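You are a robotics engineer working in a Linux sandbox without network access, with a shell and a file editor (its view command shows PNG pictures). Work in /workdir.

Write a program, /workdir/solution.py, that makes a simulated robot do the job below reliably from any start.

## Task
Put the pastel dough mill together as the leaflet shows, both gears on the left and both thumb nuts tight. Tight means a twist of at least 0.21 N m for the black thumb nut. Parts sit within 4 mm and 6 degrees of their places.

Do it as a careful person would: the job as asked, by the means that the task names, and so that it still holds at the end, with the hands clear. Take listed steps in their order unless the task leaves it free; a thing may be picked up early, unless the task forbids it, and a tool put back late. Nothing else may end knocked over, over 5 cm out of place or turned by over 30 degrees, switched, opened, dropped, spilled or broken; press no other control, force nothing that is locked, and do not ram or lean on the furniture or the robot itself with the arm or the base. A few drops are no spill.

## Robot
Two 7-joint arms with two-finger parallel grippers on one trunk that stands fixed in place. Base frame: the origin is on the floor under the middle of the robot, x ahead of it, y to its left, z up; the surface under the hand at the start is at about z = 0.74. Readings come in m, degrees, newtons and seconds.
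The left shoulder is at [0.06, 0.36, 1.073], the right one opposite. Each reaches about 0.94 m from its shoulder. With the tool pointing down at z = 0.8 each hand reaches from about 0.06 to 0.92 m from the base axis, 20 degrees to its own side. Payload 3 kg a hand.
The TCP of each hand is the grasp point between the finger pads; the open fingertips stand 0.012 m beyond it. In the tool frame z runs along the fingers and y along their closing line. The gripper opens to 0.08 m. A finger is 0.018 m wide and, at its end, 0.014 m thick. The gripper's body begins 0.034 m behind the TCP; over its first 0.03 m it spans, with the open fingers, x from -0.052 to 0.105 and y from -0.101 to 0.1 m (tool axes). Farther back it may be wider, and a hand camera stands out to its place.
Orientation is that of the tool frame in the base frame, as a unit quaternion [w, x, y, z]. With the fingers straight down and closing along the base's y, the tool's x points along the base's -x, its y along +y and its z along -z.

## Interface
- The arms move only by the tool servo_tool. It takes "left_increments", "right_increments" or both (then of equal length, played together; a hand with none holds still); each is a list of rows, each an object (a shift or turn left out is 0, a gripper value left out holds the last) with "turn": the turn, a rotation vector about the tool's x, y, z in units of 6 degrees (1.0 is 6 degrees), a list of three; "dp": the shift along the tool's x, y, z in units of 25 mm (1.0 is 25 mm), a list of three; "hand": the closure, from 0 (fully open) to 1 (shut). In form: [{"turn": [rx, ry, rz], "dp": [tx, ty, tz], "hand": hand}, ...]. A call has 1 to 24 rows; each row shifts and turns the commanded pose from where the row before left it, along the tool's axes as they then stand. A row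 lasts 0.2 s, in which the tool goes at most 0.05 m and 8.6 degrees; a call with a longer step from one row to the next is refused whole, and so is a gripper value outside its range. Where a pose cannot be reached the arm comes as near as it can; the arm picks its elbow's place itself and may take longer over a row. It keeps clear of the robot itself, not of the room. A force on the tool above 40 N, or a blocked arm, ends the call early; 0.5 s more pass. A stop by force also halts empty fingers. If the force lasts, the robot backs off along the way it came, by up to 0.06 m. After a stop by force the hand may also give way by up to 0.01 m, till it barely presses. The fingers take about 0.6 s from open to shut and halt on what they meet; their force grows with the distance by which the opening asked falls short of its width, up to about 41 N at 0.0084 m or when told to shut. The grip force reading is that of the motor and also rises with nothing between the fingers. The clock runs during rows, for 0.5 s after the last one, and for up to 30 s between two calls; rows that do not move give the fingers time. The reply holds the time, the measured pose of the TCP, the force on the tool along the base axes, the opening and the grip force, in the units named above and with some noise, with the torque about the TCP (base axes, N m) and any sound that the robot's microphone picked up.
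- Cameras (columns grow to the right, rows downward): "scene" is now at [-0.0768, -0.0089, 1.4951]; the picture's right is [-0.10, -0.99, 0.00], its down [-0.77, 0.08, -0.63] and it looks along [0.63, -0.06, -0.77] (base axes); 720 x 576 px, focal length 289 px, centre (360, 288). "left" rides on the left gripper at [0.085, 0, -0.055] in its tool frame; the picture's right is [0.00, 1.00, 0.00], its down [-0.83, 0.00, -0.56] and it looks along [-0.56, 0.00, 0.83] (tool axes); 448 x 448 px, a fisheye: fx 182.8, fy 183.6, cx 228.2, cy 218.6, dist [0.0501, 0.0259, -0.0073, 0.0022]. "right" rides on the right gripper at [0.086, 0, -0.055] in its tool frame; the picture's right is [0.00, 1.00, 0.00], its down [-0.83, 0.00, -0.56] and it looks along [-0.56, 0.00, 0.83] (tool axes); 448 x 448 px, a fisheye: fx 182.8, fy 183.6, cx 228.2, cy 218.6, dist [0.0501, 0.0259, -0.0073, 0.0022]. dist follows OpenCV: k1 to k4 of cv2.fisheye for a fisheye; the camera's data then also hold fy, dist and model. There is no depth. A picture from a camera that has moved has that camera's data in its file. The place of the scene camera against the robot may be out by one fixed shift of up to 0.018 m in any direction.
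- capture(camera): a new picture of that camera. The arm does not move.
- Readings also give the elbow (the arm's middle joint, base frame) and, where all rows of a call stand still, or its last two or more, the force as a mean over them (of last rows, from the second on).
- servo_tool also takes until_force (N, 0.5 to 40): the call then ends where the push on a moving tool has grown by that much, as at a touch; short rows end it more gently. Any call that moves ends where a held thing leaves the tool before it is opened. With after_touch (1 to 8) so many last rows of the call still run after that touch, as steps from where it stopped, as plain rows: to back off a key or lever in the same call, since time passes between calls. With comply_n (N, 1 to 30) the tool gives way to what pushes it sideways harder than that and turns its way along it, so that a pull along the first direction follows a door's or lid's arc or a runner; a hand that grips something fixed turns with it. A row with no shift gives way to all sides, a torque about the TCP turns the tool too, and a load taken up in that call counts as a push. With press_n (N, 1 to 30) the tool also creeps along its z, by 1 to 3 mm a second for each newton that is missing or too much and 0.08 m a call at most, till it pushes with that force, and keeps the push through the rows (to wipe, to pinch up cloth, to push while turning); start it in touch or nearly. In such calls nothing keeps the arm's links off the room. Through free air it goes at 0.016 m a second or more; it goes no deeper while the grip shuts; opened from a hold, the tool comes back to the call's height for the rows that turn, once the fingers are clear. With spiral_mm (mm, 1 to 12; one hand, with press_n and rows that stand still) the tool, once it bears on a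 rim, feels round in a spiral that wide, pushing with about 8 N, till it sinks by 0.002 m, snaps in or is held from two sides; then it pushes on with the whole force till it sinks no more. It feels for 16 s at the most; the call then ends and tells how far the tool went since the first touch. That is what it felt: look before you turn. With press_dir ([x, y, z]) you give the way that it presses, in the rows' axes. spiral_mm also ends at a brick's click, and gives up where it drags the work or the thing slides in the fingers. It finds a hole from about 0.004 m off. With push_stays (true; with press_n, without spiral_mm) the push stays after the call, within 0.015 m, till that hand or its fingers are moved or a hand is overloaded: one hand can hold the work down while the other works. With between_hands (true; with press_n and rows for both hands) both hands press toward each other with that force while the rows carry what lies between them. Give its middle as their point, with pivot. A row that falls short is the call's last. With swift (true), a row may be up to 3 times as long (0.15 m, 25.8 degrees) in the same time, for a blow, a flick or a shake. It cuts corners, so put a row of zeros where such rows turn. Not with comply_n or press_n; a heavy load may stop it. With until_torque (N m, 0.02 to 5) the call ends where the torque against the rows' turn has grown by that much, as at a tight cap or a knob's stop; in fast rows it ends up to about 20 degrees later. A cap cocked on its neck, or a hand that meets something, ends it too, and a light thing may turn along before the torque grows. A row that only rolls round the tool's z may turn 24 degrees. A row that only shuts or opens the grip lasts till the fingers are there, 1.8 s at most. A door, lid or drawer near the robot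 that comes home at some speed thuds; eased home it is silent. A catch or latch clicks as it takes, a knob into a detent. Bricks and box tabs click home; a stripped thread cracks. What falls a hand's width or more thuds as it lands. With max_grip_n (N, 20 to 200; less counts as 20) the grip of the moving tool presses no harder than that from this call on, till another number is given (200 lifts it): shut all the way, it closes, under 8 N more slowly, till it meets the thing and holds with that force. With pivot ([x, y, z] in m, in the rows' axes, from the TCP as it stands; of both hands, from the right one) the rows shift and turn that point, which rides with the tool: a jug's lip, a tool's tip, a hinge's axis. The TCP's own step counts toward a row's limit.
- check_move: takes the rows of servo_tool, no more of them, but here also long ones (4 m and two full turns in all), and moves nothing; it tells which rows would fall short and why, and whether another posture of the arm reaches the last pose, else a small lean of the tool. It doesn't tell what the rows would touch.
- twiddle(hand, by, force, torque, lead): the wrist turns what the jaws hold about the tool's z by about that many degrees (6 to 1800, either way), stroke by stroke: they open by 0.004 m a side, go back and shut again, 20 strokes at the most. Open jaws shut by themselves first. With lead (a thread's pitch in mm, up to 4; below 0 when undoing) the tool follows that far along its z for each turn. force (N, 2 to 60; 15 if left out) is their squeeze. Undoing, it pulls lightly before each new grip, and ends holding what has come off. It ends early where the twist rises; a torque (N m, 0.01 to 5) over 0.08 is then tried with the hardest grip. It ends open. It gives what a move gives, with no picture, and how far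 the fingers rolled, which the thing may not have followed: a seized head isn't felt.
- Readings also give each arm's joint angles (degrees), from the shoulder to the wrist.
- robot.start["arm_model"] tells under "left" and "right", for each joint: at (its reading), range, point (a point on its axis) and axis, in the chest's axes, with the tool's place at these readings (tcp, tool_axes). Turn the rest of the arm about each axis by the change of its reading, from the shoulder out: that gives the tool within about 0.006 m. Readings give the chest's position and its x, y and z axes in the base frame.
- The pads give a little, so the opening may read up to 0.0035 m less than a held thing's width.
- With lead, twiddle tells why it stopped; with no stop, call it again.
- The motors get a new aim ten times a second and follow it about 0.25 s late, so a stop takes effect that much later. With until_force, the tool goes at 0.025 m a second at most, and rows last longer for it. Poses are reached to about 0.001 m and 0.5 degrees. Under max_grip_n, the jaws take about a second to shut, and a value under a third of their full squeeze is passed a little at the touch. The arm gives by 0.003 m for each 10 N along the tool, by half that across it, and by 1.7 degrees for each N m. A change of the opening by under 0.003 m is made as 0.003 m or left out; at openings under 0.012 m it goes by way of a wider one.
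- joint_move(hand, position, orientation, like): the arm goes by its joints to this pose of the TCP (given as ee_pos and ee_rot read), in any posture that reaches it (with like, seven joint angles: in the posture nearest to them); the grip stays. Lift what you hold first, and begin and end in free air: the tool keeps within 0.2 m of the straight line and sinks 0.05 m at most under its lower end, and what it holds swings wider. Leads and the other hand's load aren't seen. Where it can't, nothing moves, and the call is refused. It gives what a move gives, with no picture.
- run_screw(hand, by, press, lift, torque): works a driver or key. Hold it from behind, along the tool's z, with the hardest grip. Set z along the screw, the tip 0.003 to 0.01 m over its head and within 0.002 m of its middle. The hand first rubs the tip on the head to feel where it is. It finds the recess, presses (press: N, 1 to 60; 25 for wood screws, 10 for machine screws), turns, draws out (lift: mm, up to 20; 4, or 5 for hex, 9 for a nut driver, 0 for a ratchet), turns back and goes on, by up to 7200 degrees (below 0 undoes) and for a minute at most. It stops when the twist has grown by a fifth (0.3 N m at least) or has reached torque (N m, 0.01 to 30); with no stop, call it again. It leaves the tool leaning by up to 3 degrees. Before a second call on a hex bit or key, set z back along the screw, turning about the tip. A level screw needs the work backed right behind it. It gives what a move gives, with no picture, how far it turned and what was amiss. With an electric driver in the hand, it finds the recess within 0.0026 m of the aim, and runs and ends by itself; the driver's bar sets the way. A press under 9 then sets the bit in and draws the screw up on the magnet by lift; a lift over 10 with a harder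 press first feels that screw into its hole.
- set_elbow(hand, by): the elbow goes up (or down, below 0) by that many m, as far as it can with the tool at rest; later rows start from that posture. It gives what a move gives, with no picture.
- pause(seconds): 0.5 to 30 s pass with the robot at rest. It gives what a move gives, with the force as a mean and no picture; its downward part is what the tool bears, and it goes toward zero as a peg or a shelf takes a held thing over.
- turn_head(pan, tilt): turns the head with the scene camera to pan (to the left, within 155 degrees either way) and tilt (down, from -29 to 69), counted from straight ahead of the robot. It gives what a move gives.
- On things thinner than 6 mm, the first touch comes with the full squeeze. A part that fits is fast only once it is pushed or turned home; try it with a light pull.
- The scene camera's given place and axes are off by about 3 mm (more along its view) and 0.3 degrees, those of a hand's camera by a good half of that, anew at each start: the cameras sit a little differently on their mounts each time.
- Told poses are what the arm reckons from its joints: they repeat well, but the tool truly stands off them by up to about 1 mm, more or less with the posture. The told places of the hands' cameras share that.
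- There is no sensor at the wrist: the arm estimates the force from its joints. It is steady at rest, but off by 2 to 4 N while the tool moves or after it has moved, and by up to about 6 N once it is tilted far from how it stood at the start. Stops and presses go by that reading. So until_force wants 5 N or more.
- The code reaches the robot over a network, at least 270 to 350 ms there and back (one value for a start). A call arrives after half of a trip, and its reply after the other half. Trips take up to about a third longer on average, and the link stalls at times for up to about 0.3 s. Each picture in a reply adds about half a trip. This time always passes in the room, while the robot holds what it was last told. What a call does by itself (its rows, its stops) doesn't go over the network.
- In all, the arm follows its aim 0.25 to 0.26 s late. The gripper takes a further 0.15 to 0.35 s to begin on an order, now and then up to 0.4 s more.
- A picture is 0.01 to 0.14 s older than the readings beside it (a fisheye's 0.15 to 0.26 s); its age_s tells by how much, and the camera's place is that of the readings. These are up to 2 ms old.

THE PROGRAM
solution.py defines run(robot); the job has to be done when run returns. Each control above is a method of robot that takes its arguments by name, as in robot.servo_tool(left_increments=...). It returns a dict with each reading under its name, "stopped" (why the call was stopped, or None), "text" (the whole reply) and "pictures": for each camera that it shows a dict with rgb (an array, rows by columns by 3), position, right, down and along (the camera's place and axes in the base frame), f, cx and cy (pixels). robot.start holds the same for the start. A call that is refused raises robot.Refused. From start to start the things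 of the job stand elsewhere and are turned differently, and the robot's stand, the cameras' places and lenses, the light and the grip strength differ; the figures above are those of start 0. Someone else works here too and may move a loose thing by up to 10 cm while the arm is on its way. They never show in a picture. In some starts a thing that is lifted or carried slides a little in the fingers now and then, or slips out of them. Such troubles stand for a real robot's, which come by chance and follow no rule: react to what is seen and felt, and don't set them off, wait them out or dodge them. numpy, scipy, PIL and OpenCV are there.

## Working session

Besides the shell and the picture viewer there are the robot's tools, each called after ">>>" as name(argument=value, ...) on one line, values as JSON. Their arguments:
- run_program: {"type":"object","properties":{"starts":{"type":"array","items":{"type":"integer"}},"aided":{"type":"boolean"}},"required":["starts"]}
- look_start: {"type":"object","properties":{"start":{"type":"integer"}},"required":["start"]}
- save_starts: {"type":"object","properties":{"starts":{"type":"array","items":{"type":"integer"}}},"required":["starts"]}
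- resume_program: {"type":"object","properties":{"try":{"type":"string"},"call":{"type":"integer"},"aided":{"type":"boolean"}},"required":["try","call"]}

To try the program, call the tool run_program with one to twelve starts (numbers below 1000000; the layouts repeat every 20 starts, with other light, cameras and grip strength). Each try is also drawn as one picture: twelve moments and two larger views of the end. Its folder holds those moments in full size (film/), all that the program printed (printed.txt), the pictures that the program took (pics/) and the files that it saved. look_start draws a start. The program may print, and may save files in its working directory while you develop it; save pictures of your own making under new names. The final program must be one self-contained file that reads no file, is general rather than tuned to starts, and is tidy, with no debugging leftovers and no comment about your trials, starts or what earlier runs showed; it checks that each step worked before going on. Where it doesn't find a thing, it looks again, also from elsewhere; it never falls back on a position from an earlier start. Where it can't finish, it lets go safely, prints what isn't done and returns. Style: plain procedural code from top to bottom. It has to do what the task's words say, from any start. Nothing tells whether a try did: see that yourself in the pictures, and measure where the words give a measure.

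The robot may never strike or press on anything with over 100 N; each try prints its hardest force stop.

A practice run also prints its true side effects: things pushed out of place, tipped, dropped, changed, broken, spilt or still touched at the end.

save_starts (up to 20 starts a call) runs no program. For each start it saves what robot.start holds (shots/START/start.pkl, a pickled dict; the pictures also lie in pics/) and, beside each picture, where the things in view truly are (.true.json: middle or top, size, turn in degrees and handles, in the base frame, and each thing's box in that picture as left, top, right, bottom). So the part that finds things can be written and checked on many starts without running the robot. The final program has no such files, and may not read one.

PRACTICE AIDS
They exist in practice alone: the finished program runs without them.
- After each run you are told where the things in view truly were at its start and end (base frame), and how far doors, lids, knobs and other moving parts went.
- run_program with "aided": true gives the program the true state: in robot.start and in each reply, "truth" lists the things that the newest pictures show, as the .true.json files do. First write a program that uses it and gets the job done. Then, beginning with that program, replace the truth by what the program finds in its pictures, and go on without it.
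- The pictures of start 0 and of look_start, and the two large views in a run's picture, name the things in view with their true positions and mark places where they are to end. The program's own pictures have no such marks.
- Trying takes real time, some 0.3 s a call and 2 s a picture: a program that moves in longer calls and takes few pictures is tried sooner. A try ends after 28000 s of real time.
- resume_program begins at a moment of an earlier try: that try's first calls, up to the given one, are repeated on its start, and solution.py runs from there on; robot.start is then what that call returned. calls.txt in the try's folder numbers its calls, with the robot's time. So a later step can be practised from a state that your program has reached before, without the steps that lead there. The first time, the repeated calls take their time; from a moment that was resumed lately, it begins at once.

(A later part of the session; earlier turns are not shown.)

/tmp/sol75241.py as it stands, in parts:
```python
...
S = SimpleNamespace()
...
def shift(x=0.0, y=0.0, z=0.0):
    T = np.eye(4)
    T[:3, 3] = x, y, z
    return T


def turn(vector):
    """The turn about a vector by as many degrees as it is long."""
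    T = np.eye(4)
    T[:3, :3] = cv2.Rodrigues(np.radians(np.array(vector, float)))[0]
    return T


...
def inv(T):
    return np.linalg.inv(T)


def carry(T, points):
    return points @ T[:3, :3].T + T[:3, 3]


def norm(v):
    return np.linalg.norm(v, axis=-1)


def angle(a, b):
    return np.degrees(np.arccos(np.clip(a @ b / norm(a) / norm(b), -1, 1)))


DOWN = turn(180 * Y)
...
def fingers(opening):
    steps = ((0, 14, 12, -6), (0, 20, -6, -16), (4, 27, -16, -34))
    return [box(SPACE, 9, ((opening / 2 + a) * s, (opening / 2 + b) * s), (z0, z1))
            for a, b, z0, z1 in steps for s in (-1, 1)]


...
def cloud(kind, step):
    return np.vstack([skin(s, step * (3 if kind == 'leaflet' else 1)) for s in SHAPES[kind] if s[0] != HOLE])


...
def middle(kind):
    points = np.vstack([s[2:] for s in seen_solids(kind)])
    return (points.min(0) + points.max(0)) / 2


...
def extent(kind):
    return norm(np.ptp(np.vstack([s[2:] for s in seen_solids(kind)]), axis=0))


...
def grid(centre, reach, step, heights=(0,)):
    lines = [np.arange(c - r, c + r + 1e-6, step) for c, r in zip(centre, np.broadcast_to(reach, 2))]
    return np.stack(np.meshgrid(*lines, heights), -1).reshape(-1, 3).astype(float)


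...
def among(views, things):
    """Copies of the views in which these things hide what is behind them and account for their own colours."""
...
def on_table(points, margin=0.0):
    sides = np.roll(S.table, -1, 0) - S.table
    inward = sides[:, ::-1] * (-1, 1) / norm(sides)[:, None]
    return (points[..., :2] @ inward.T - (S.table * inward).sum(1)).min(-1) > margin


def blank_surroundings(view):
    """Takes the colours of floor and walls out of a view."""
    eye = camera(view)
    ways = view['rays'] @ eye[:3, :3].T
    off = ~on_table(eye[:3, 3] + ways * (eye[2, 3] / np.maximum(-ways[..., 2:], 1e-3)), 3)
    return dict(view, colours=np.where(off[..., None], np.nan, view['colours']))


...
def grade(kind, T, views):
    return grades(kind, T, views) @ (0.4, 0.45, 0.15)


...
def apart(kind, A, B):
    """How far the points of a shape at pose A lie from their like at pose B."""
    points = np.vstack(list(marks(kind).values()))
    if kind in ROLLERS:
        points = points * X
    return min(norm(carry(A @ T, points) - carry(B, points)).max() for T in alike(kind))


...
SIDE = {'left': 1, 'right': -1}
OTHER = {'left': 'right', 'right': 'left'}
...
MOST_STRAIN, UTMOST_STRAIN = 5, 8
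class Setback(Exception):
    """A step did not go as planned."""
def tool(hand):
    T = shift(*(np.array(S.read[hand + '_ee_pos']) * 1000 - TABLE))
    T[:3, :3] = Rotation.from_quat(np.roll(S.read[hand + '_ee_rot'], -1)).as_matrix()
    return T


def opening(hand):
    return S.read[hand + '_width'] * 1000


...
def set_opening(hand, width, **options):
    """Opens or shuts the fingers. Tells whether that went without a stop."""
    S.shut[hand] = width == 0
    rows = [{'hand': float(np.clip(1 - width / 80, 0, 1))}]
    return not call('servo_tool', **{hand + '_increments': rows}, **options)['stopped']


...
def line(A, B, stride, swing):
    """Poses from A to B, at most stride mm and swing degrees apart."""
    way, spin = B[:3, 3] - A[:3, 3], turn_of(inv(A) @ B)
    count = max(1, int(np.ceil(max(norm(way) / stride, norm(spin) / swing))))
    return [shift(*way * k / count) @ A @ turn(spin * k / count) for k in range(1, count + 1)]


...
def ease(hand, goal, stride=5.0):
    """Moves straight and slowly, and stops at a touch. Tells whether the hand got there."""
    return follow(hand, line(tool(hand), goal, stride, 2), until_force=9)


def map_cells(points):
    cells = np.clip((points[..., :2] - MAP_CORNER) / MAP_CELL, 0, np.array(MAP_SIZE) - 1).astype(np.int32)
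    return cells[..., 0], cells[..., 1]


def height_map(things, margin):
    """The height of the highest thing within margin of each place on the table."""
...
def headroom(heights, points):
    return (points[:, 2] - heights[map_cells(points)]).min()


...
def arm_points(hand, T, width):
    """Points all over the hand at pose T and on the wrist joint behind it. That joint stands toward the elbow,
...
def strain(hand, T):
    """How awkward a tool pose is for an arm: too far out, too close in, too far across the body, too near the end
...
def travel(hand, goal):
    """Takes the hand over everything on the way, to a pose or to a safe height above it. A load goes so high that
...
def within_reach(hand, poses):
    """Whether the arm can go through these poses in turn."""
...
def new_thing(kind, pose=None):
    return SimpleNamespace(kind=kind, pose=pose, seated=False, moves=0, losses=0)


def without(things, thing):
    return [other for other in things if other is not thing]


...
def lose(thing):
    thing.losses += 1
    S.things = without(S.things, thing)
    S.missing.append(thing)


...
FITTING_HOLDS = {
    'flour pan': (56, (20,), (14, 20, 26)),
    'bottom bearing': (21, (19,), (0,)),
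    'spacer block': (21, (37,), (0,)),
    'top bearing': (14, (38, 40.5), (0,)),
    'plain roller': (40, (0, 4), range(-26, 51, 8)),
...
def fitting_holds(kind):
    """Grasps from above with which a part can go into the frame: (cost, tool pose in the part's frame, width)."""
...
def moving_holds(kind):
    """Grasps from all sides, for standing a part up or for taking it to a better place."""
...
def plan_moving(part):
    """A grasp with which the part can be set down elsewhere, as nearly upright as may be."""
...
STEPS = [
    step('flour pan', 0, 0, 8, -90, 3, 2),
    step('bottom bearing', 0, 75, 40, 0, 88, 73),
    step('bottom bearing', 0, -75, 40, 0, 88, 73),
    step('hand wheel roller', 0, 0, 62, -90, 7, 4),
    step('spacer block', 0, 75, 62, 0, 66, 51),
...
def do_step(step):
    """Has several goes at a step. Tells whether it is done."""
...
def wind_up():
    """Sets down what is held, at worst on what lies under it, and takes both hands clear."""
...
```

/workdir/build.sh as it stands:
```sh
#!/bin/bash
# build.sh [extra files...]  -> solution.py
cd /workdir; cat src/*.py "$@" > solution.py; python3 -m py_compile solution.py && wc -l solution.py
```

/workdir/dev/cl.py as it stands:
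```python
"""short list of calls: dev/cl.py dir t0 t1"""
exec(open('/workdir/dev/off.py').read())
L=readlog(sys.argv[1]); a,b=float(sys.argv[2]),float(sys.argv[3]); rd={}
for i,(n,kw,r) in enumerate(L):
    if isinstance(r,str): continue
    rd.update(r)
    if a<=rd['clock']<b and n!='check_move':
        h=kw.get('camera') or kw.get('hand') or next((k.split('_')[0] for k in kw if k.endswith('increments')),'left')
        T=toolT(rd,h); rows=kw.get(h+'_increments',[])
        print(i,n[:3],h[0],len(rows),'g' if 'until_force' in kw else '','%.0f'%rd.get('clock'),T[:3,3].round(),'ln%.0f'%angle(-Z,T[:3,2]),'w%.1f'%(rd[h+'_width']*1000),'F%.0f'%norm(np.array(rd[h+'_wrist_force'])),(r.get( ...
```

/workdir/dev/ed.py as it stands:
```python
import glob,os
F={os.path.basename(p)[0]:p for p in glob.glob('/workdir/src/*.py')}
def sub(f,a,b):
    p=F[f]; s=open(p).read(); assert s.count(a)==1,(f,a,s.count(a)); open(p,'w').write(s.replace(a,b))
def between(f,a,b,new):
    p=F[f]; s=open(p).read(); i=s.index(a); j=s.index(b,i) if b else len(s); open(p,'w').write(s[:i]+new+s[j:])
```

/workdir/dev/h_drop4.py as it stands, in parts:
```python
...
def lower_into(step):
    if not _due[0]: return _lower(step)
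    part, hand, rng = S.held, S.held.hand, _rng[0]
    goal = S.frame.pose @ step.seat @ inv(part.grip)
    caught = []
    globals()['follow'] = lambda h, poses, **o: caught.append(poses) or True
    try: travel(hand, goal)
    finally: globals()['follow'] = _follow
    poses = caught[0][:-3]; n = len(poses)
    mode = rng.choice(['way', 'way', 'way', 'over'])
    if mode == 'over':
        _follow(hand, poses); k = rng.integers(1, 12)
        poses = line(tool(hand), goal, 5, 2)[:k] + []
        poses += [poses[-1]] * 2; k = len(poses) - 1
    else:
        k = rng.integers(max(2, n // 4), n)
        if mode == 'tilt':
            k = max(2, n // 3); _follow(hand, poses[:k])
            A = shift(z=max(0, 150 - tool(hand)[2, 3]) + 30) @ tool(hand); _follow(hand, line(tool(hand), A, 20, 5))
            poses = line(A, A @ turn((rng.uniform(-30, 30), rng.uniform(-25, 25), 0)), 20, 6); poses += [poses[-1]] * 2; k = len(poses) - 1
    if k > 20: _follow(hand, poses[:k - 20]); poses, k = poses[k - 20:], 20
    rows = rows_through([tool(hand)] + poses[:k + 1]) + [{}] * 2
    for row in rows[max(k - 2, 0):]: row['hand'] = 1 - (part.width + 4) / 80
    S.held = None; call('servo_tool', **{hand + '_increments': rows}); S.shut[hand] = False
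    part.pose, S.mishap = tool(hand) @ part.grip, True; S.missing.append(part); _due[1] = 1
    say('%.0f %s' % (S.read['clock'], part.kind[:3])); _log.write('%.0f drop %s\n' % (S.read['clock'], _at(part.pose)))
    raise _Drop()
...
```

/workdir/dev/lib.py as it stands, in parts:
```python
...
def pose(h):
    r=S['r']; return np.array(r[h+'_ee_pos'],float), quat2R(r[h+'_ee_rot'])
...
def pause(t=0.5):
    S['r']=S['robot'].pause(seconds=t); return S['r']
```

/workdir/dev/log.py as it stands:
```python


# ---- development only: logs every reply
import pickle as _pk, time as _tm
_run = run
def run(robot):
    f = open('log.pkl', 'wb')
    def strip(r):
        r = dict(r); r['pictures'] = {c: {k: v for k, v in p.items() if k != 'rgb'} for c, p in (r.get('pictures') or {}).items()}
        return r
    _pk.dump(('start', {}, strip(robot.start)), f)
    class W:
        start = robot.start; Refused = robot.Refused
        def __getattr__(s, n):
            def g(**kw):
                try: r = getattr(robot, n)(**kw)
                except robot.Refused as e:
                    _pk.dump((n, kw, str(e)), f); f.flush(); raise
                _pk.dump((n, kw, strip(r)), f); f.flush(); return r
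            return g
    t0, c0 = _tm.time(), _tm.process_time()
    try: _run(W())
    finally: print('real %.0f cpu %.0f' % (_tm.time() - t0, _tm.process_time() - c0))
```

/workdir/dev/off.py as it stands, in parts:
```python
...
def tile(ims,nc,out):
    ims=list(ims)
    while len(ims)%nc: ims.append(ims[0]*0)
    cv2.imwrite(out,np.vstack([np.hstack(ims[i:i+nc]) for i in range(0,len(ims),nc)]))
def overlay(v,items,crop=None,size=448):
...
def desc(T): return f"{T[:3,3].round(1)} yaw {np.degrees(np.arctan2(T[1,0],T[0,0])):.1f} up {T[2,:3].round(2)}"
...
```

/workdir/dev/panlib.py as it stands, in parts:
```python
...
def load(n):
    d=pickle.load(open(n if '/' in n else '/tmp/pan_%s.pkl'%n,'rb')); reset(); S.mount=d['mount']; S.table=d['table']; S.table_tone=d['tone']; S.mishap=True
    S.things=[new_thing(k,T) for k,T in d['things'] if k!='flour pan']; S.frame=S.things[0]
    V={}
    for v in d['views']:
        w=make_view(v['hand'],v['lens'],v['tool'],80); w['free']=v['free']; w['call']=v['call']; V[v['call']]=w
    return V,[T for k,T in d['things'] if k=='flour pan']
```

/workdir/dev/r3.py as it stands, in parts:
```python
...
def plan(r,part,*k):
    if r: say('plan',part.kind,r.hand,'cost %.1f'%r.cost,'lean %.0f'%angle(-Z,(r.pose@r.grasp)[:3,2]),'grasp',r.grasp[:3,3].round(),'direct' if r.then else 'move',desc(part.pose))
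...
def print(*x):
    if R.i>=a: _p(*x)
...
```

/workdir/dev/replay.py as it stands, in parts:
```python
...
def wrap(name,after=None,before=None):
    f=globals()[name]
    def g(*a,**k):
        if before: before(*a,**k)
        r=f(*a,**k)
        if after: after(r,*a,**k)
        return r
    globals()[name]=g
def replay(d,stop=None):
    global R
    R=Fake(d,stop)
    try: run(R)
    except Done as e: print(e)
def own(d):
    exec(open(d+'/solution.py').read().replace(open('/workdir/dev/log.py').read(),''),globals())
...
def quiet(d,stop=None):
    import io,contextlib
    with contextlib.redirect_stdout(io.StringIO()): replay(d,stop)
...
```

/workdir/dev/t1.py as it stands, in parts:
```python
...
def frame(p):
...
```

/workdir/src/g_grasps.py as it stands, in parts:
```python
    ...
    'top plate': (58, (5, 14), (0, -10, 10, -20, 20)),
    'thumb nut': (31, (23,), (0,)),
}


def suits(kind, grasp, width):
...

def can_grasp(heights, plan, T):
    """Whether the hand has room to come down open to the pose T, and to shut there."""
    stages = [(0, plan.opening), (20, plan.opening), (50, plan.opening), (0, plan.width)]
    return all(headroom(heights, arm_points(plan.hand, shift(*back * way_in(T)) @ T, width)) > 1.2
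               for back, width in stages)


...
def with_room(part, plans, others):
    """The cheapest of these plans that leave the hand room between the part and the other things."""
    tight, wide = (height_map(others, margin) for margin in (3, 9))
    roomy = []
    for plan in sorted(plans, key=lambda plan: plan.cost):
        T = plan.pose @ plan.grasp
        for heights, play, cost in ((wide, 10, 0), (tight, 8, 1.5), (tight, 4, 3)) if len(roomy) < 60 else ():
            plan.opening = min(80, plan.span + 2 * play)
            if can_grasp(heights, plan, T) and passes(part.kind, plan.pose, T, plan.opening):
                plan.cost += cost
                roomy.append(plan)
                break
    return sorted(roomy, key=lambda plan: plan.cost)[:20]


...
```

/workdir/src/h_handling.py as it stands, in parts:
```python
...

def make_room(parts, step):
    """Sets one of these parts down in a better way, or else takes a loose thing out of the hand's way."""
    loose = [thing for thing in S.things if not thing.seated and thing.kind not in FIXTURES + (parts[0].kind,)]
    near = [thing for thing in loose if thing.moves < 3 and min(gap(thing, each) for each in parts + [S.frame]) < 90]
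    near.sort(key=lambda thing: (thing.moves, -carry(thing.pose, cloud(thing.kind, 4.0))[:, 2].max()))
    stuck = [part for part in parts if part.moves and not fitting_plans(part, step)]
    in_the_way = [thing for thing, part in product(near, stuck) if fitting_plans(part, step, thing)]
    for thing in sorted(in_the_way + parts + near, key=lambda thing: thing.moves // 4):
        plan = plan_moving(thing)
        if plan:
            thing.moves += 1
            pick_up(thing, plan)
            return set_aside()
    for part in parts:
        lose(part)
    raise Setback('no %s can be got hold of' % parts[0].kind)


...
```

View /workdir/viz/a.png

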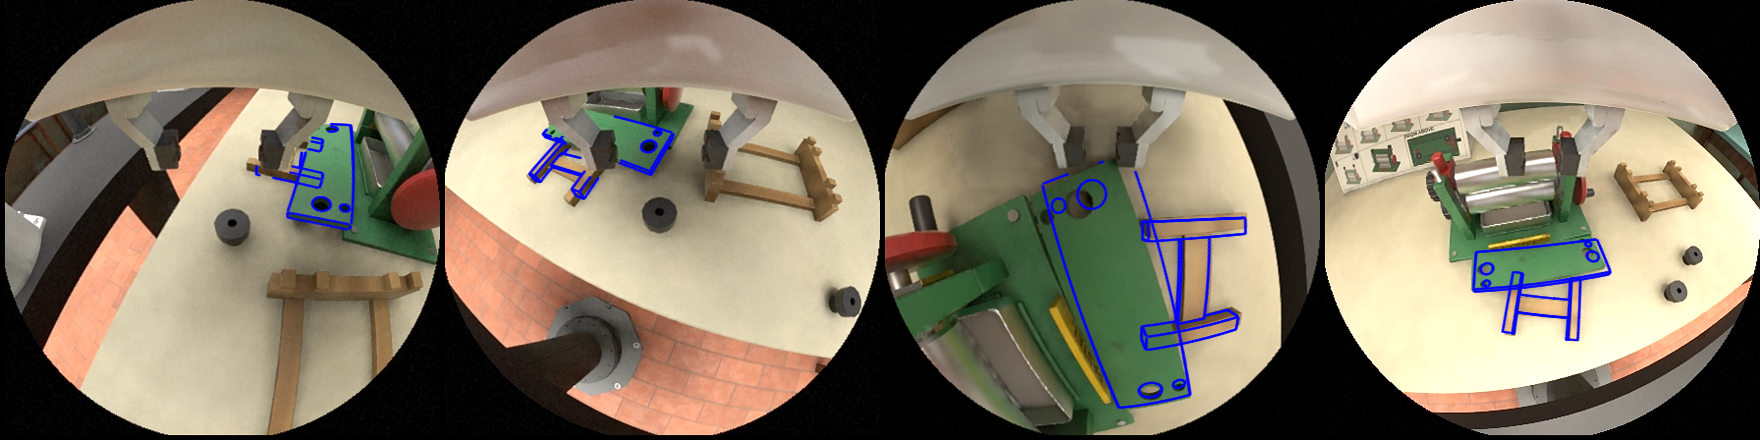

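```bash
cd /workdir && python3 - <<'E'
exec(open('/workdir/dev/ed.py').read())
s=open(F['g']).read()
s+='''

def plan_pushing(part):
    """A hand and its path, on which the shut fingers push a part over the table toward open room."""
    under, heights, room = (height_map(without(S.things, part), margin) for margin in (0, 3, 120))
    points, centre = carry(part.pose, cloud(part.kind, 4.0)), carry(part.pose, middle(part.kind))
    spots = grid((550, 0), (200, 450), 20)
    spots = spots[on_table(spots, 80) & (room[map_cells(spots)] < 47)]
    lanes = [shift(*centre[:2]) @ turn(yaw * Z) for yaw in range(0, 360, 6)]
    lanes = [lane for lane in lanes if len(spots) and centre[2] < 35 and all(
        headroom(under, points + k * lane[:3, 0]) > headroom(under, points) - 3 for k in range(10, PUSH + 1, 10))]
    found = []
    for lane, hand, roll, lean in product(lanes, SIDE, range(0, 360, 90), (0, -20, 20)):
        along, across, up = carry(inv(lane), points).T
        rear = along[np.abs(across) < 14].min()
        level = max(up[(np.abs(across) < 14) & (along < rear + 6)].min(), 2)
        start = lane @ shift(rear - 24, 0, level + 14) @ turn(roll * Z) @ DOWN @ turn(lean * Y)
        path = [shift(*k * lane[:3, 0]) @ start for k in np.linspace(0, PUSH + 12, 5)]
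        effort = strain(hand, start)
        if effort < MOST_STRAIN and all(headroom(heights, arm_points(hand, T, 0)) > 1 for T in path):
            found.append((norm(spots - carry(lane, PUSH * X)).min() / 20 + effort + abs(lean) / 20, hand, path))
    for _, hand, path in sorted(found, key=lambda option: option[0])[:12]:
        park(OTHER[hand])
        if within_reach(hand, [shift(z=150) @ path[0], path[0], path[-1]]):
            return hand, path
    return None, None
'''
open(F['g'],'w').write(s)
sub('g',"    'thumb nut': (31, (23,), (0,)),\n}\n","    'thumb nut': (31, (23,), (0,)),\n}\nPUSH = 70\n")
sub('h','''def make_room(parts, step):
    """Sets one of these parts down in a better way, or else takes a loose thing out of the hand's way."""
''','''def push_clear(part):
    """Pushes a part that can't be grasped some way, gently and with shut fingers."""
    hand, path = plan_pushing(part)
    lose(part)
    if hand:
        S.things.append(part)
        set_opening(hand, 0)
        travel(hand, path[0])
        if ease(hand, shift(z=10) @ path[0]) and ease(hand, path[0], 2):
            ease(hand, path[-1], 3)
            part.pose = shift(*tool(hand)[:3, 3] - path[0][:3, 3]) @ part.pose
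            ease(hand, line(tool(hand), path[0], 8, 2)[0])


def make_room(parts, step):
    """Sets one of these parts down in a better way, or else takes a loose thing out of the hand's way."""
''')
E
cat > dev/st3.py <<'E'
exec(open('/workdir/dev/off.py').read())
park=lambda h:None; within_reach=lambda h,p:True
for n in sys.argv[1:]:
    st,views=pickle.load(open('/tmp/st_%s.pkl'%n,'rb')); vars(S).update(st); S.things=S.things+S.missing; p=S.things[-1]
    for go in range(3):
        t0=time.time(); h,path=plan_pushing(p)
        if not h: print(n,'none'); break
        A,B=[inv(S.frame.pose)@T for T in (path[0],path[-1])]
        print(n,p.kind,h,A[:3,3].round(),B[:3,3].round(),'y',A[:3,1].round(1),'z',A[:3,2].round(1),'%.0fs'%(time.time()-t0))
        p.pose=shift(*(path[-1]-path[0])[:3,3]*70/82)@p.pose; pl=plan_moving(p); print('   then',pl and (round(pl.cost,1),pl.grasp[:3,3].round()))
        if pl: break
E
python3 dev/st3.py p20 p36 25 29 37
```

```text
p20 top plate left [ -97. -139.   31.] [-89. -58.  31.] y [ 0.1  1.  -0. ] z [-0. -0. -1.] 1s
   then (np.float64(6.2), array([-82.,   0.,   8.]))
p36 top plate right [-96.  93.  29.] [-96.  11.  29.] y [-0.  1. -0.] z [ 0. -0. -1.] 1s
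   then (np.float64(7.0), array([80.,  0., 15.]))
25 top bearing left [85. 38. 18.] [102. -42.  18.] y [ 0.2 -1.   0. ] z [ 0.  0. -1.] 1s
   then (np.float64(11.7), array([ 0., -4., 22.]))
29 top bearing left [169. 140.  16.] [178.  58.  16.] y [-0.1  1.   0. ] z [ 0.  0. -1.] 1s
   then (np.float64(8.5), array([ 0.,  9., 17.]))
37 none
```

```bash
cd /workdir && python3 - <<'E'
exec(open('/workdir/dev/ed.py').read())
between('h','def push_clear(part):','def make_room','''def push_clear(part):
    """Pushes a part that can't be grasped some way, gently and with shut fingers, if there is room for that."""
    hand, path = plan_pushing(part)
    if hand:
        travel(hand, path[0])
        set_opening(hand, 0)
        if ease(hand, shift(z=10) @ path[0]) and ease(hand, path[0], 2):
            ease(hand, path[-1], 3)
            part.pose = tool(hand) @ inv(path[0]) @ part.pose
            ease(hand, path[0])


''')
sub('h','''    for part in parts:
        lose(part)
    raise Setback('no %s can be got hold of' % parts[0].kind)
''','''    push_clear(parts[0])
    for part in parts:
        lose(part)
    raise Setback('no %s could be got hold of as it lay' % parts[0].kind)
''')
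E
cat > dev/mkresume.py <<'E'
"""harness that goes on from a call of a logged run with the present code: dev/mkresume.py dir call steps"""
exec(open('/workdir/dev/replay.py').read())
import base64,zlib
d='/workdir/'+sys.argv[1]; os.chdir('/tmp'); own(d); n=int(sys.argv[2]); quiet(d,n+1)
def plain(t): return {k:(v.tolist() if isinstance(v,np.ndarray) else float(v) if isinstance(v,np.floating) else v) for k,v in vars(t).items()}
st=dict(things=[plain(t) for t in S.things],missing=[plain(t) for t in S.missing],held=S.held and plain(S.held),mount={h:T.tolist() for h,T in S.mount.items()},
        table=S.table.tolist(),tone={h:t.tolist() for h,t in S.table_tone.items()},shut=dict(S.shut),angles={h+'_joint angles':list(R.start[h+'_joint angles']) for h in SIDE})
open('/workdir/dev/h_state.py','w').write('''

# ---- development only: goes on from the middle of an earlier try
_ST = %r
def _thing(d): return SimpleNamespace(**{k: np.array(v) if isinstance(v, list) else v for k, v in d.items()})
def _at(T):
    A = inv(S.frame.pose) @ T
    return '%%.0f,%%.0f,%%.0f up%%.1f,%%.1f,%%.1f' %% (*A[:3, 3], *A[2, :3])
_pick = pick_up
def pick_up(part, plan):
    print('  ', part.kind[:5], _at(plan.pose), 'fit' if plan.then else 'move w%%.0f/%%.0f ln%%.0f' %% (plan.width, plan.span, angle(-Z, (plan.pose @ plan.grasp)[:3, 2])))
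    _pick(part, plan)
def run(robot):
    class V:
        start = dict(robot.start, **_ST['angles']); Refused = robot.Refused
        def __getattr__(self, n): return getattr(robot, n)
    S.robot, S.read, S.held = V(), dict(robot.pause(seconds=0.5)), _ST['held'] and _thing(_ST['held'])
    S.things, S.missing = [_thing(t) for t in _ST['things']], [_thing(t) for t in _ST['missing']]
    for t in S.missing: t.losses = max(t.losses, t.pose is not None)
    S.frame, S.table, S.rays, S.shut, S.barred, S.misses = S.things[0], np.array(_ST['table']), {}, _ST['shut'], [], []
    S.mount = {h: np.array(T) for h, T in _ST['mount'].items()}
    S.table_tone = {h: np.array(t, np.float32) for h, t in _ST['tone'].items()}
    done = sum(t.seated for t in S.things)
    for each in STEPS[done:done + %s]:
        ok = do_step(each); print(each.kind, ok)
        if not ok: break
    wind_up()
'''%(st,sys.argv[3]))
print('seated',sum(t.seated for t in S.things),'missing',[t.kind for t in S.missing],'held',S.held and S.held.kind)
E
python3 dev/mkresume.py runs/047_start20 521 1 && ./build.sh dev/h_state.py dev/log.py
```

```text
seated 9 missing ['top plate'] held None
1703 solution.py
```

>>> resume_program(try="runs/047_start20", call=521, aided=true)

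```text
start 20: the program ran to its end; ended at 1600 s after 165 calls; force stops 2, the hardest at 50 N; side effects: none; picture: runs/050_start20/film.png
truly, at the start (base frame, m): flour pan middle [0.372, 0.304, 0.751], turned -85.0 degrees; bottom bearing middle [0.49, 0.195, 0.751], turned 35.0 degrees; bottom bearing middle [0.546, 0.167, 0.751], turned 28.0 degrees; hand wheel roller middle [0.667, -0.099, 0.769], turned 97.0 degrees; spacer block middle [0.401, 0.182, 0.761], turned -156.0 degrees; spacer block middle [0.521, 0.374, 0.761], turned -116.0 degrees; plain roller middle [0.471, -0.294, 0.78], turned -78.0 degrees; top bearing middle [0.632, 0.18, 0.761], turned -107.0 degrees; top bearing middle [0.599, 0.286, 0.761], turned 8.0 degrees; top plate middle [0.429, -0.052, 0.758], turned -91.0 degrees; black thumb nut middle [0.391, -0.19, 0.752], turned -162.0 degrees; black thumb nut middle [0.369, -0.409, 0.752], turned -163.0 degrees; roller rest middle [0.512, -0.293, 0.761], turned -78.0 degrees; leaflet middle [0.797, 0.286, 0.873], turned -94.0 degrees; wooden rest middle [0.429, -0.052, 0.747], turned -91.0 degrees
truly, at the end (base frame, m): flour pan middle [0.558, -0.05, 0.759], turned -91.0 degrees; bottom bearing middle [0.558, -0.124, 0.791], turned -90.0 degrees; hand wheel roller middle [0.559, -0.064, 0.802], turned -90.0 degrees; spacer block middle [0.558, 0.026, 0.823], turned -90.0 degrees; spacer block middle [0.558, -0.125, 0.823], turned -90.0 degrees; plain roller middle [0.558, -0.042, 0.844], turned -90.0 degrees; top bearing middle [0.558, 0.025, 0.865], turned 89.0 degrees; top bearing middle [0.558, -0.125, 0.865], turned 91.0 degrees; top plate middle [0.558, -0.051, 0.872], turned -90.0 degrees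; black thumb nut middle [0.601, -0.5, 0.752], turned -94.0 degrees; black thumb nut middle [0.369, -0.409, 0.752], turned -163.0 degrees
   thumb -167,-140,1 up-0.0,-0.0,1.0 move w31/31 ln8
At 1308 s, no top plate could be got hold of as it lay.
   top p -91,48,11 up0.0,-0.2,1.0 move w58/58 ln15
At 1343 s, the hand has no room at the top plate.
   top p -92,48,10 up-0.0,-0.3,0.9 move w58/61 ln11
At 1369 s, the fingers did not get the top plate as planned.
   top p -100,47,10 up-0.0,-0.3,0.9 move w58/61 ln9
At 1422 s, the fingers did not get the top plate as planned.
   top p -99,48,8 up-0.0,0.2,1.0 move w58/61 ln4
At 1473 s, the fingers did not get the top plate as planned.
   top p -92,48,8 up-0.1,-0.0,1.0 move w58/58 ln13
   top p -18,270,0 up0.0,-0.0,1.0 fit
top plate True
real 398 cpu 105
```

```bash
cd /workdir && python3 dev/cl.py runs/050_start20 1290 1310; python3 dev/cl.py runs/050_start20 1355 1480 | grep -v " r [0-9][0-9] \| l [0-9][0-9] " | awk '$0 ~ /cap|w5|w6|limit|force/' | cut -c1-90 | tail -42; cat > dev/r4.py <<'E'
"""overlay pictures of a resumed run: dev/r4.py dir calls"""
exec(open('/workdir/dev/replay.py').read())
d='/workdir/'+sys.argv[1]; os.chdir('/tmp'); own(d); want=[int(x) for x in sys.argv[2:]]; ims=[]; last={}
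wrap('look',lambda v,h: last.__setitem__(R.i,v))
def show(*a):
    for i in [i for i in last if i in want]:
        it=[(t.kind,t.pose) for t in S.things if not t.seated and t.kind not in('leaflet','frame')]
        im=overlay(last.pop(i),it,size=440); cv2.putText(im,str(i),(2,14),0,0.5,(0,255,255),1); ims.append(im)
wrap('recheck',show)
quiet(d,max(want)+2); tile(ims,4,'/workdir/viz/a.png')
E
```

```text
30 ser l 1  1291 [ 461. -189.   97.] ln0 w0.0 F3  
31 ser l 12 g 1295 [ 461. -189.   40.] ln0 w0.0 F3  
32 ser l 5 g 1296 [ 460. -188.   31.] ln1 w0.0 F2  
33 ser l 24 g 1302 [ 468. -119.   31.] ln0 w0.0 F3  
34 ser l 4 g 1304 [ 470. -108.   32.] ln0 w0.0 F5  
35 ser l 17 g 1308 [ 461. -189.   29.] ln0 w0.0 F2  
36 ser l 1  1310 [ 461. -189.   29.] ln0 w8.2 F2  
57 cap l 0  1359 [483.  82. 106.] ln11 w80.0 F2  
62 ser l 1  1369 [455.  77.  33.] ln11 w31.6 F23 ft hand): the force on the tool passed it
63 cap l 0  1369 [455.  77.  33.] ln11 w31.6 F23  
68 cap r 0  1384 [468.  -2. 192.] ln0 w39.4 F1  
70 cap r 0  1389 [467.  -1. 191.] ln0 w39.4 F2  
72 cap r 0  1394 [468.  -2. 189.] ln0 w39.4 F2  
76 cap r 0  1407 [454.  77. 104.] ln9 w39.4 F2  
79 cap r 0  1413 [466.  80. 106.] ln9 w79.2 F1  
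84 ser r 1  1422 [454.  79.  29.] ln9 w23.0 F2 ght hand): the force on the tool passed its
85 cap r 0  1422 [454.  79.  29.] ln9 w23.0 F2  
91 cap l 0  1439 [458.  -3. 192.] ln0 w40.2 F2  
93 cap l 0  1444 [459.  -4. 190.] ln0 w40.2 F1  
95 cap l 0  1450 [459.  -3. 190.] ln0 w40.2 F2  
98 cap l 0  1458 [458.  78.  99.] ln4 w40.2 F3  
101 cap l 0  1464 [465.  80. 103.] ln4 w80.0 F2  
107 cap l 0  1473 [459.  80.  22.] ln3 w0.0 F1  
```

```bash
cd /workdir && python3 dev/r4.py runs/050_start20 57 68 70 72 79 93 95 101
```

```text
(no output)
```

View /workdir/viz/a.png

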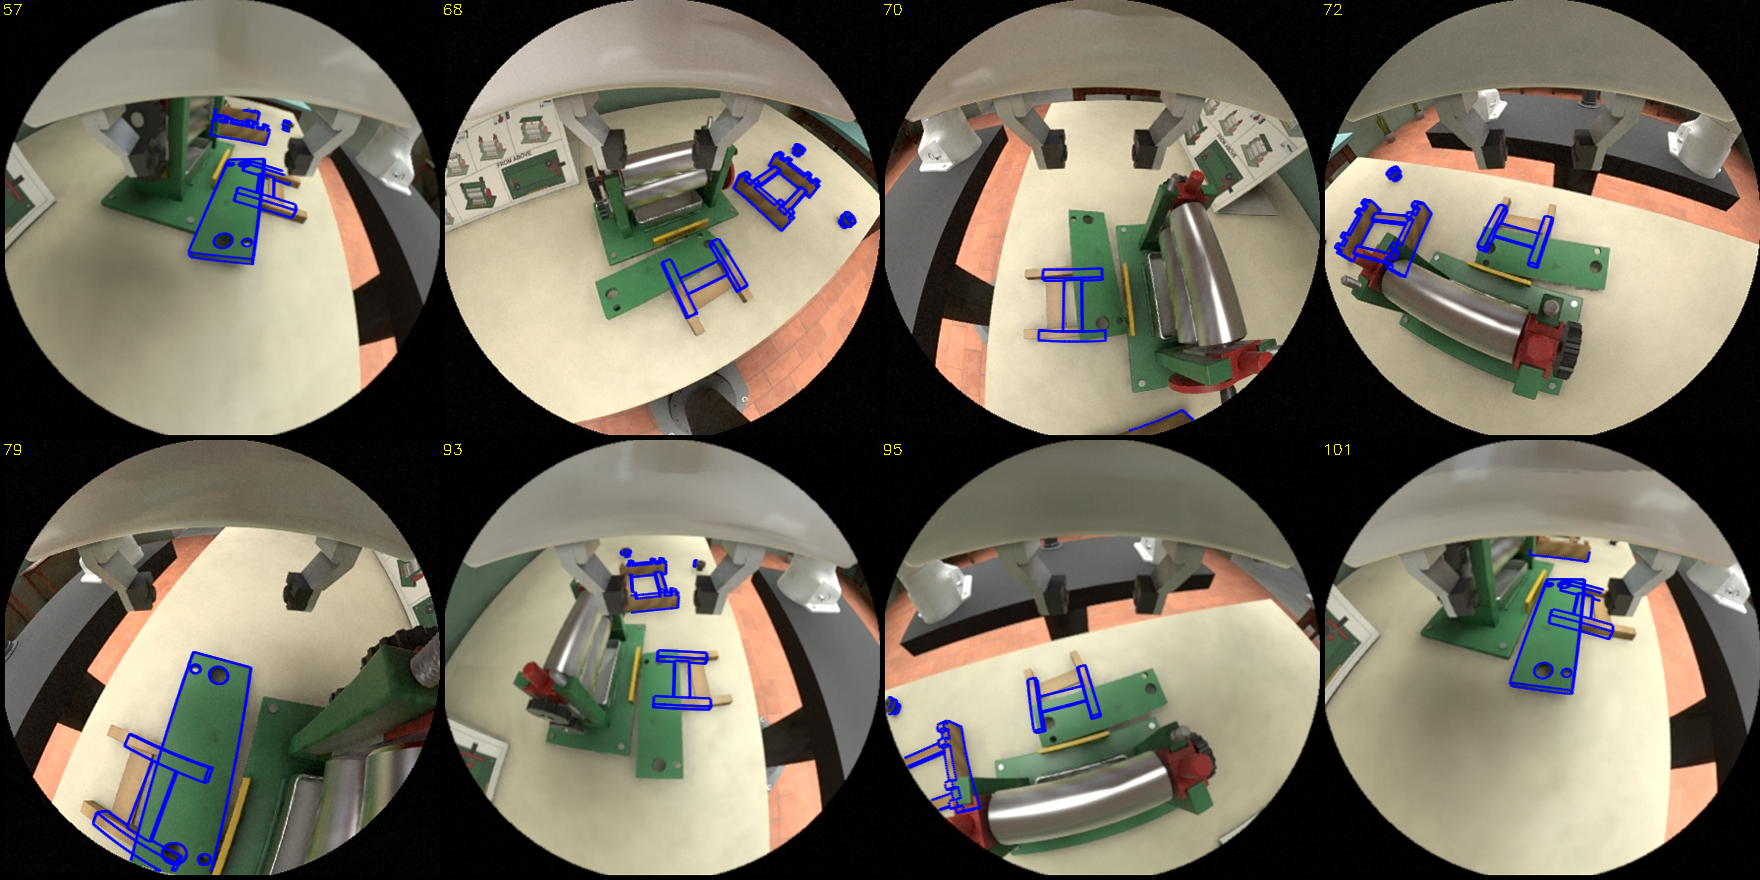

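```bash
cd /workdir && python3 dev/mkresume.py runs/047_start36 417 1 && ./build.sh dev/h_state.py dev/log.py; grep -n "^[0-9]* 153[2-6]" runs/049_start37/calls.txt | cut -c1-60;  grep -n "^[0-9]* 121[5-9]" runs/049_start25/calls.txt | cut -c1-60
```

```text
seated 9 missing ['top plate'] held None
1703 solution.py
630:630 1533.3 s servo_tool
631:631 1534.6 s servo_tool
530:530 1216.2 s servo_tool
```

>>> resume_program(try="runs/047_start36", call=417, aided=true)

```text
start 36: the program ran to its end; ended at 1593 s after 266 calls; force stops 7, the hardest at 60 N; side effects: ps bridge was dropped, not set down; ps idler was dropped, not set down; picture: runs/051_start36/film.png
truly, at the start (base frame, m): flour pan middle [0.577, 0.296, 0.751], turned 121.0 degrees; bottom bearing middle [0.386, 0.367, 0.751], turned -107.0 degrees; bottom bearing middle [0.449, 0.443, 0.751], turned 163.0 degrees; hand wheel roller middle [0.561, 0.051, 0.769], turned 94.0 degrees; spacer block middle [0.313, 0.28, 0.761], turned -45.0 degrees; spacer block middle [0.374, 0.285, 0.761], turned -133.0 degrees; plain roller middle [0.42, -0.243, 0.78], turned -91.0 degrees; top bearing middle [0.318, 0.23, 0.761], turned -75.0 degrees; top bearing middle [0.334, 0.436, 0.761], turned 73.0 degrees; top plate middle [0.307, 0.036, 0.758], turned -109.0 degrees; black thumb nut middle [0.264, -0.154, 0.752], turned 116.0 degrees; black thumb nut middle [0.304, -0.224, 0.752], turned 50.0 degrees; leaflet middle [0.756, 0.342, 0.873], turned -91.0 degrees; roller rest middle [0.46, -0.25, 0.761], turned -91.0 degrees; wooden rest middle [0.307, 0.036, 0.747], turned -109.0 degrees
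truly, at the end (base frame, m): flour pan middle [0.458, 0.048, 0.759], turned 90.0 degrees; bottom bearing middle [0.458, -0.025, 0.791], turned 90.0 degrees; hand wheel roller middle [0.459, 0.033, 0.802], turned -90.0 degrees; spacer block middle [0.458, -0.025, 0.823], turned -90.0 degrees; spacer block middle [0.458, 0.125, 0.823], turned -90.0 degrees; plain roller middle [0.458, 0.057, 0.844], turned -90.0 degrees; top bearing middle [0.458, 0.125, 0.865], turned -90.0 degrees; top bearing middle [0.458, -0.025, 0.865], turned -90.0 degrees; top plate middle [0.459, 0.05, 0.872], turned -90.0 degrees; black thumb nut middle [0.264, -0.154, 0.752], turned 116.0 degrees; black thumb nut middle [0.304, -0.224, 0.752], turned 50.0 degrees
   top p -96,-24,11 up-0.1,-0.2,1.0 move w58/61 ln34
At 1015 s, the fingers did not get the top plate as planned.
At 1105 s, no top plate could be got hold of as it lay.
   top p -92,50,8 up-0.0,0.2,1.0 move w58/61 ln4
At 1146 s, the fingers did not get the top plate as planned.
   top p -96,53,10 up-0.0,0.3,0.9 move w58/61 ln9
At 1206 s, the fingers did not get the top plate as planned.
   top p -103,63,10 up-0.0,0.3,0.9 move w58/61 ln9
At 1248 s, the fingers did not get the top plate as planned.
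   top p -105,68,11 up-0.1,0.2,1.0 move w58/61 ln4
At 1292 s, the fingers did not get the top plate as planned.
   top p -105,67,12 up-0.1,0.2,1.0 move w58/61 ln11
At 1340 s, the top plate slipped out of the fingers.
   top p -95,60,8 up-0.0,0.2,1.0 move w58/61 ln4
At 1381 s, the fingers did not get the top plate as planned.
   top p -98,63,9 up-0.0,0.2,1.0 move w58/61 ln9
At 1424 s, the fingers did not get the top plate as planned.
   top p -95,73,8 up-0.0,0.2,1.0 move w58/61 ln9
At 1466 s, the fingers did not get the top plate as planned.
   top p -104,86,10 up0.1,-0.1,1.0 move w58/58 ln29
   top p 202,-110,0 up0.0,-0.0,1.0 fit
top plate True
real 512 cpu 104
```

```bash
cd /workdir && cat > dev/q2.py <<'E'
exec(open('/workdir/dev/replay.py').read())
d='/workdir/'+sys.argv[1]; os.chdir('/tmp'); own(d); cur={}
_pu=pick_up
def pick_up(part,plan): cur.update(part=part,plan=plan); _pu(part,plan)
_so=set_opening
def set_opening(hand,w,**o):
    T0=tool(hand); r=_so(hand,w,**o)
    if w==0 and cur and abs(T0[2,3])<60:
        P=cur['part'].pose; T=T0; pl=cur['plan']; A=inv(P)@T
        tips=[carry(inv(P)@T,np.array([0,s*pl.width/2,12.])) for s in(-1,1)]; wt=[carry(T,np.array([0,s*pl.width/2,12.]))[2] for s in (-1,1)]
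        print(R.i,'ok' if r else 'STOP','w%.0f'%opening(hand),'F',np.array(S.read[hand+'_wrist_force']).round(),'tcp in part',A[:3,3].round(),'roll in part %.0f'%np.degrees(np.arcsin(A[2,1])),'tip z in part',[round(t[2]) for t in tips],'abs',np.round(wt),'rel',(inv(S.frame.pose)@T)[:3,3].round(),'moved',(tool(hand)-T0)[:3,3].round(),file=sys.stderr)
    return r
quiet(d)
E
python3 dev/q2.py runs/051_start36; python3 dev/q2.py runs/050_start20
```

```text
21 STOP w6 F [ 1.  1. -1.] tcp in part [86. -1. 13.] roll in part 9 tip z in part [-1, 8] abs [11.  9.] rel [-102. -110.   20.] moved [-16.  -9.   9.]
61 STOP w60 F [-5.  1.  2.] tcp in part [81.  1. 15.] roll in part -9 tip z in part [7, -2] abs [ 9. 13.] rel [-89. 131.  23.] moved [-2.  1.  1.]
85 STOP w11 F [ 6. -2. -1.] tcp in part [80.  0. 15.] roll in part -9 tip z in part [8, -1] abs [ 8. 17.] rel [-86. 133.  24.] moved [-3. -0.  2.]
105 STOP w61 F [-0. -0.  1.] tcp in part [80.  1. 15.] roll in part -10 tip z in part [8, -2] abs [ 9. 17.] rel [-83. 141.  25.] moved [ 0. -0. -0.]
125 ok w62 F [0. 0. 1.] tcp in part [79. -0. 12.] roll in part -10 tip z in part [6, -5] abs [6. 8.] rel [-84. 145.  19.] moved [0. 0. 0.]
145 ok w61 F [-6.  2.  1.] tcp in part [81.  1. 12.] roll in part -10 tip z in part [6, -5] abs [7. 8.] rel [-83. 146.  19.] moved [-2.  1.  0.]
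167 STOP w52 F [ 2. -2. -1.] tcp in part [80.  0. 15.] roll in part -10 tip z in part [8, -2] abs [ 9. 13.] rel [-91. 139.  23.] moved [-8.  3.  5.]
187 STOP w0 F [ 1.  1. -1.] tcp in part [61. -0. 15.] roll in part -9 tip z in part [8, -1] abs [ 9. 13.] rel [-87. 124.  23.] moved [-13.   4.   9.]
207 STOP w61 F [1. 2. 2.] tcp in part [79.  0. 15.] roll in part -10 tip z in part [8, -2] abs [ 8. 12.] rel [-95. 152.  22.] moved [0. 0. 3.]
227 ok w58 F [-0.  1.  2.] tcp in part [85.  0. 13.] roll in part 0 tip z in part [3, 3] abs [15. 22.] rel [-131.    6.   29.] moved [ 0. -0.  0.]
245 ok w57 F [-1. -0.  2.] tcp in part [-0.  0. 14.] roll in part 0 tip z in part [2, 2] abs [2. 2.] rel [ 201. -109.   14.] moved [ 0.  0. -0.]
18 ok w32 F [ 1. -2.  3.] tcp in part [-0. -0. 19.] roll in part -0 tip z in part [7, 7] abs [8. 8.] rel [-167. -141.   20.] moved [-0. -0.  0.]
62 STOP w32 F [-20.  -2.  11.] tcp in part [-82.  -0.  15.] roll in part 10 tip z in part [-1, 8] abs [18.  9.] rel [-87. 130.  25.] moved [-15.  -3.   7.]
84 STOP w23 F [ 0. -0.  2.] tcp in part [-81.  -1.  15.] roll in part -9 tip z in part [8, -2] abs [ 8. 17.] rel [-103.  127.   24.] moved [-0.  1.  5.]
106 ok w0 F [-1. -0. -0.] tcp in part [81. -1. 15.] roll in part 9 tip z in part [-2, 8] abs [12.  9.] rel [-98. 130.  22.] moved [-1.  0.  0.]
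127 ok w58 F [-1. -2.  2.] tcp in part [81.  0. 15.] roll in part 0 tip z in part [3, 3] abs [3. 4.] rel [-93. 130.  16.] moved [0. 0. 0.]
144 ok w58 F [-0. -0.  2.] tcp in part [ 0.  0. 14.] roll in part 0 tip z in part [2, 2] abs [3. 3.] rel [-17. 269.  15.] moved [-0.  0.  0.]
```

```bash
cd /workdir && python3 - <<'E'
exec(open('/workdir/dev/ed.py').read())
sub('g','''def can_grasp(heights, plan, T):''','''def bites(kind, grasp, width):
    """Whether the hand, at this pose in a part's frame, gets the whole width of the part between its pads."""
    x, y, z = carry(inv(grasp), cloud(kind, 2.0)).T
    between = y[(np.abs(x) < 9) & (z < 9)]
    return len(between) > 0 and np.ptp(between) > width - 4


def can_grasp(heights, plan, T):''')
sub('g','''        for heights, play, cost in ((wide, 10, 0), (tight, 8, 1.5), (tight, 4, 3)) if len(roomy) < 60 else ():
''','''        if len(roomy) == 60 or not bites(part.kind, plan.grasp, plan.width):
            continue
        for heights, play, cost in ((wide, 10, 0), (tight, 8, 1.5), (tight, 4, 3)):
''')
E
python3 - <<'E'
exec(open('/workdir/dev/off.py').read())
for k in FITTING_HOLDS:
    a,b=fitting_holds(k),moving_holds(k)
    bad=[h for h in b if not bites(k,*h[1:])]
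    print(k,len(a),sum(bites(k,*h[1:]) for h in a),'|',len(b),len(b)-len(bad),sorted({float(h[2]) for h in bad}),len(cloud(k,2.0)))
E
python3 dev/st3.py p20 p36; python3 dev/st1.py 25 29 37
```

```text
flour pan 42 42 | 2418 2414 [22.0] 7592
bottom bearing 14 14 | 1080 1080 [] 1692
spacer block 14 14 | 1080 1080 [] 2904
top bearing 168 168 | 1864 1864 [] 2098
plain roller 195 195 | 239 239 [] 9078
hand wheel roller 159 159 | 191 191 [] 15682
top plate 138 138 | 584 584 [] 6306
thumb nut 2 2 | 720 720 [] 1462
p20 top plate left [ -97. -139.   31.] [-89. -58.  31.] y [ 0.1  1.  -0. ] z [-0. -0. -1.] 1s
   then (np.float64(6.2), array([-82.,   0.,   8.]))
p36 top plate right [-96.  93.  29.] [-96.  11.  29.] y [-0.  1. -0.] z [ 0. -0. -1.] 1s
   then (np.float64(7.0), array([80.,  0., 15.]))
25 top bearing [595.6  22.3  10.8] yaw 161.5 up [-0.  1. -0.] ('right', np.float64(12.4), np.float64(43.0), np.float64(43.0), 12) 10s
29 top bearing [726.8 112.8  10.4] yaw 15.8 up [0. 1. 0.] ('left', np.float64(11.8), np.float64(43.0), np.float64(43.0), 8) 1s
37 thumb nut [917.  -36.5   9.8] yaw -21.7 up [-0.    0.93  0.37] ('right', np.float64(8.3), 31, 37.0, 36) 5s
```

```bash
cd /workdir && ./build.sh dev/h_state.py dev/log.py; grep -c "def bites" solution.py
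```

```text
1712 solution.py
1
```

>>> resume_program(try="runs/047_start36", call=417, aided=true)

```text
start 36: the program ran to its end; ended at 1174 s after 78 calls; force stops 0; side effects: ps bridge was dropped, not set down; ps idler was dropped, not set down; picture: runs/052_start36/film.png
truly, at the start (base frame, m): flour pan middle [0.577, 0.296, 0.751], turned 121.0 degrees; bottom bearing middle [0.386, 0.367, 0.751], turned -107.0 degrees; bottom bearing middle [0.449, 0.443, 0.751], turned 163.0 degrees; hand wheel roller middle [0.561, 0.051, 0.769], turned 94.0 degrees; spacer block middle [0.313, 0.28, 0.761], turned -45.0 degrees; spacer block middle [0.374, 0.285, 0.761], turned -133.0 degrees; plain roller middle [0.42, -0.243, 0.78], turned -91.0 degrees; top bearing middle [0.318, 0.23, 0.761], turned -75.0 degrees; top bearing middle [0.334, 0.436, 0.761], turned 73.0 degrees; top plate middle [0.307, 0.036, 0.758], turned -109.0 degrees; black thumb nut middle [0.264, -0.154, 0.752], turned 116.0 degrees; black thumb nut middle [0.304, -0.224, 0.752], turned 50.0 degrees; leaflet middle [0.756, 0.342, 0.873], turned -91.0 degrees; roller rest middle [0.46, -0.25, 0.761], turned -91.0 degrees; wooden rest middle [0.307, 0.036, 0.747], turned -109.0 degrees
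truly, at the end (base frame, m): flour pan middle [0.458, 0.048, 0.759], turned 90.0 degrees; hand wheel roller middle [0.459, 0.033, 0.802], turned -90.0 degrees; spacer block middle [0.458, -0.025, 0.823], turned -90.0 degrees; spacer block middle [0.458, 0.125, 0.823], turned -90.0 degrees; plain roller middle [0.458, 0.057, 0.844], turned -90.0 degrees; top bearing middle [0.458, 0.125, 0.865], turned -90.0 degrees; top bearing middle [0.458, -0.025, 0.865], turned -90.0 degrees; top plate middle [0.458, 0.05, 0.872], turned -90.0 degrees; black thumb nut middle [0.264, -0.154, 0.752], turned 116.0 degrees; black thumb nut middle [0.304, -0.224, 0.752], turned 50.0 degrees
At 1030 s, no top plate could be got hold of as it lay.
   top p -91,-89,1 up-0.0,-0.0,1.0 move w58/58 ln8
   top p 202,-90,0 up0.0,0.0,1.0 fit
top plate True
real 194 cpu 47
```

```bash
cd /workdir && sed -i 's/part.pose, S.mishap = tool(hand) @ part.grip, True; S.missing.append(part)/part.pose = tool(hand) @ part.grip; lose(part)/' dev/h_drop2.py dev/h_drop3.py dev/h_drop4.py && grep -c "lose(part)" dev/h_drop[234].py; grep -n mishap dev/h_drop[234].py; cat > dev/q3.py <<'E'
"""does a fallen pose beat the upright one for parts that stand upright? uses the views before each grasp"""
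exec(open('/workdir/dev/replay.py').read())
os.chdir('/tmp'); res=[]
_locate=locate
for s in sys.argv[1:]:
    d='/workdir/runs/048_start'+s; own(d); _re=recheck; seen=[]
    def recheck(views,target=None):
        r=_re(views,target)
        if target is not None and r and extent(target.kind)<100 and abs(target.pose[2,2])>0.98: seen.append((target.kind,target.pose.copy(),list(views),[new_thing(t.kind,t.pose.copy()) for t in without(S.things,target)]))
        return r
    quiet(d); exec(compile(_src,_fn,'exec')) if 0 else None
    out=[]
    for kind,T,views,others in seen:
        V=among([blank_surroundings(v) for v in views],others); S.things=others
        t=new_thing(kind,shift(60,30)@T); t.losses=1
        m,P=_locate(t,V,grid(T[:2,3],60,4))
        if apart(kind,P,T)>4: out.append('%s %.2f(up %.2f) %s'%(kind,m,grade(kind,T,V),desc(P)))
    print(s,len(seen),out,flush=True)
E
(python3 dev/q3.py 136 138 140 142 144 146 > /tmp/o1 2>&1 & python3 dev/q3.py 137 139 141 143 145 147 > /tmp/o2 2>&1; wait); cat /tmp/o1 /tmp/o2
```

```text
dev/h_drop2.py:1
dev/h_drop3.py:1
dev/h_drop4.py:1
Still running in the background as job /tmp/bash_jobs.1000/7099937fc0da (pid 7198).
```

```bash
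cat /tmp/o1 /tmp/o2 | cut -c1-600
```

```text
136 8 []
138 11 []
140 11 []
142 9 []
144 8 []
146 9 []
137 8 []
139 16 []
141 9 []
143 11 []
145 8 []
147 9 []
```

```bash
cd /workdir && cp -r src old/src_053 && ./build.sh dev/log.py dev/h_drop4.py
```

```text
1739 solution.py
```

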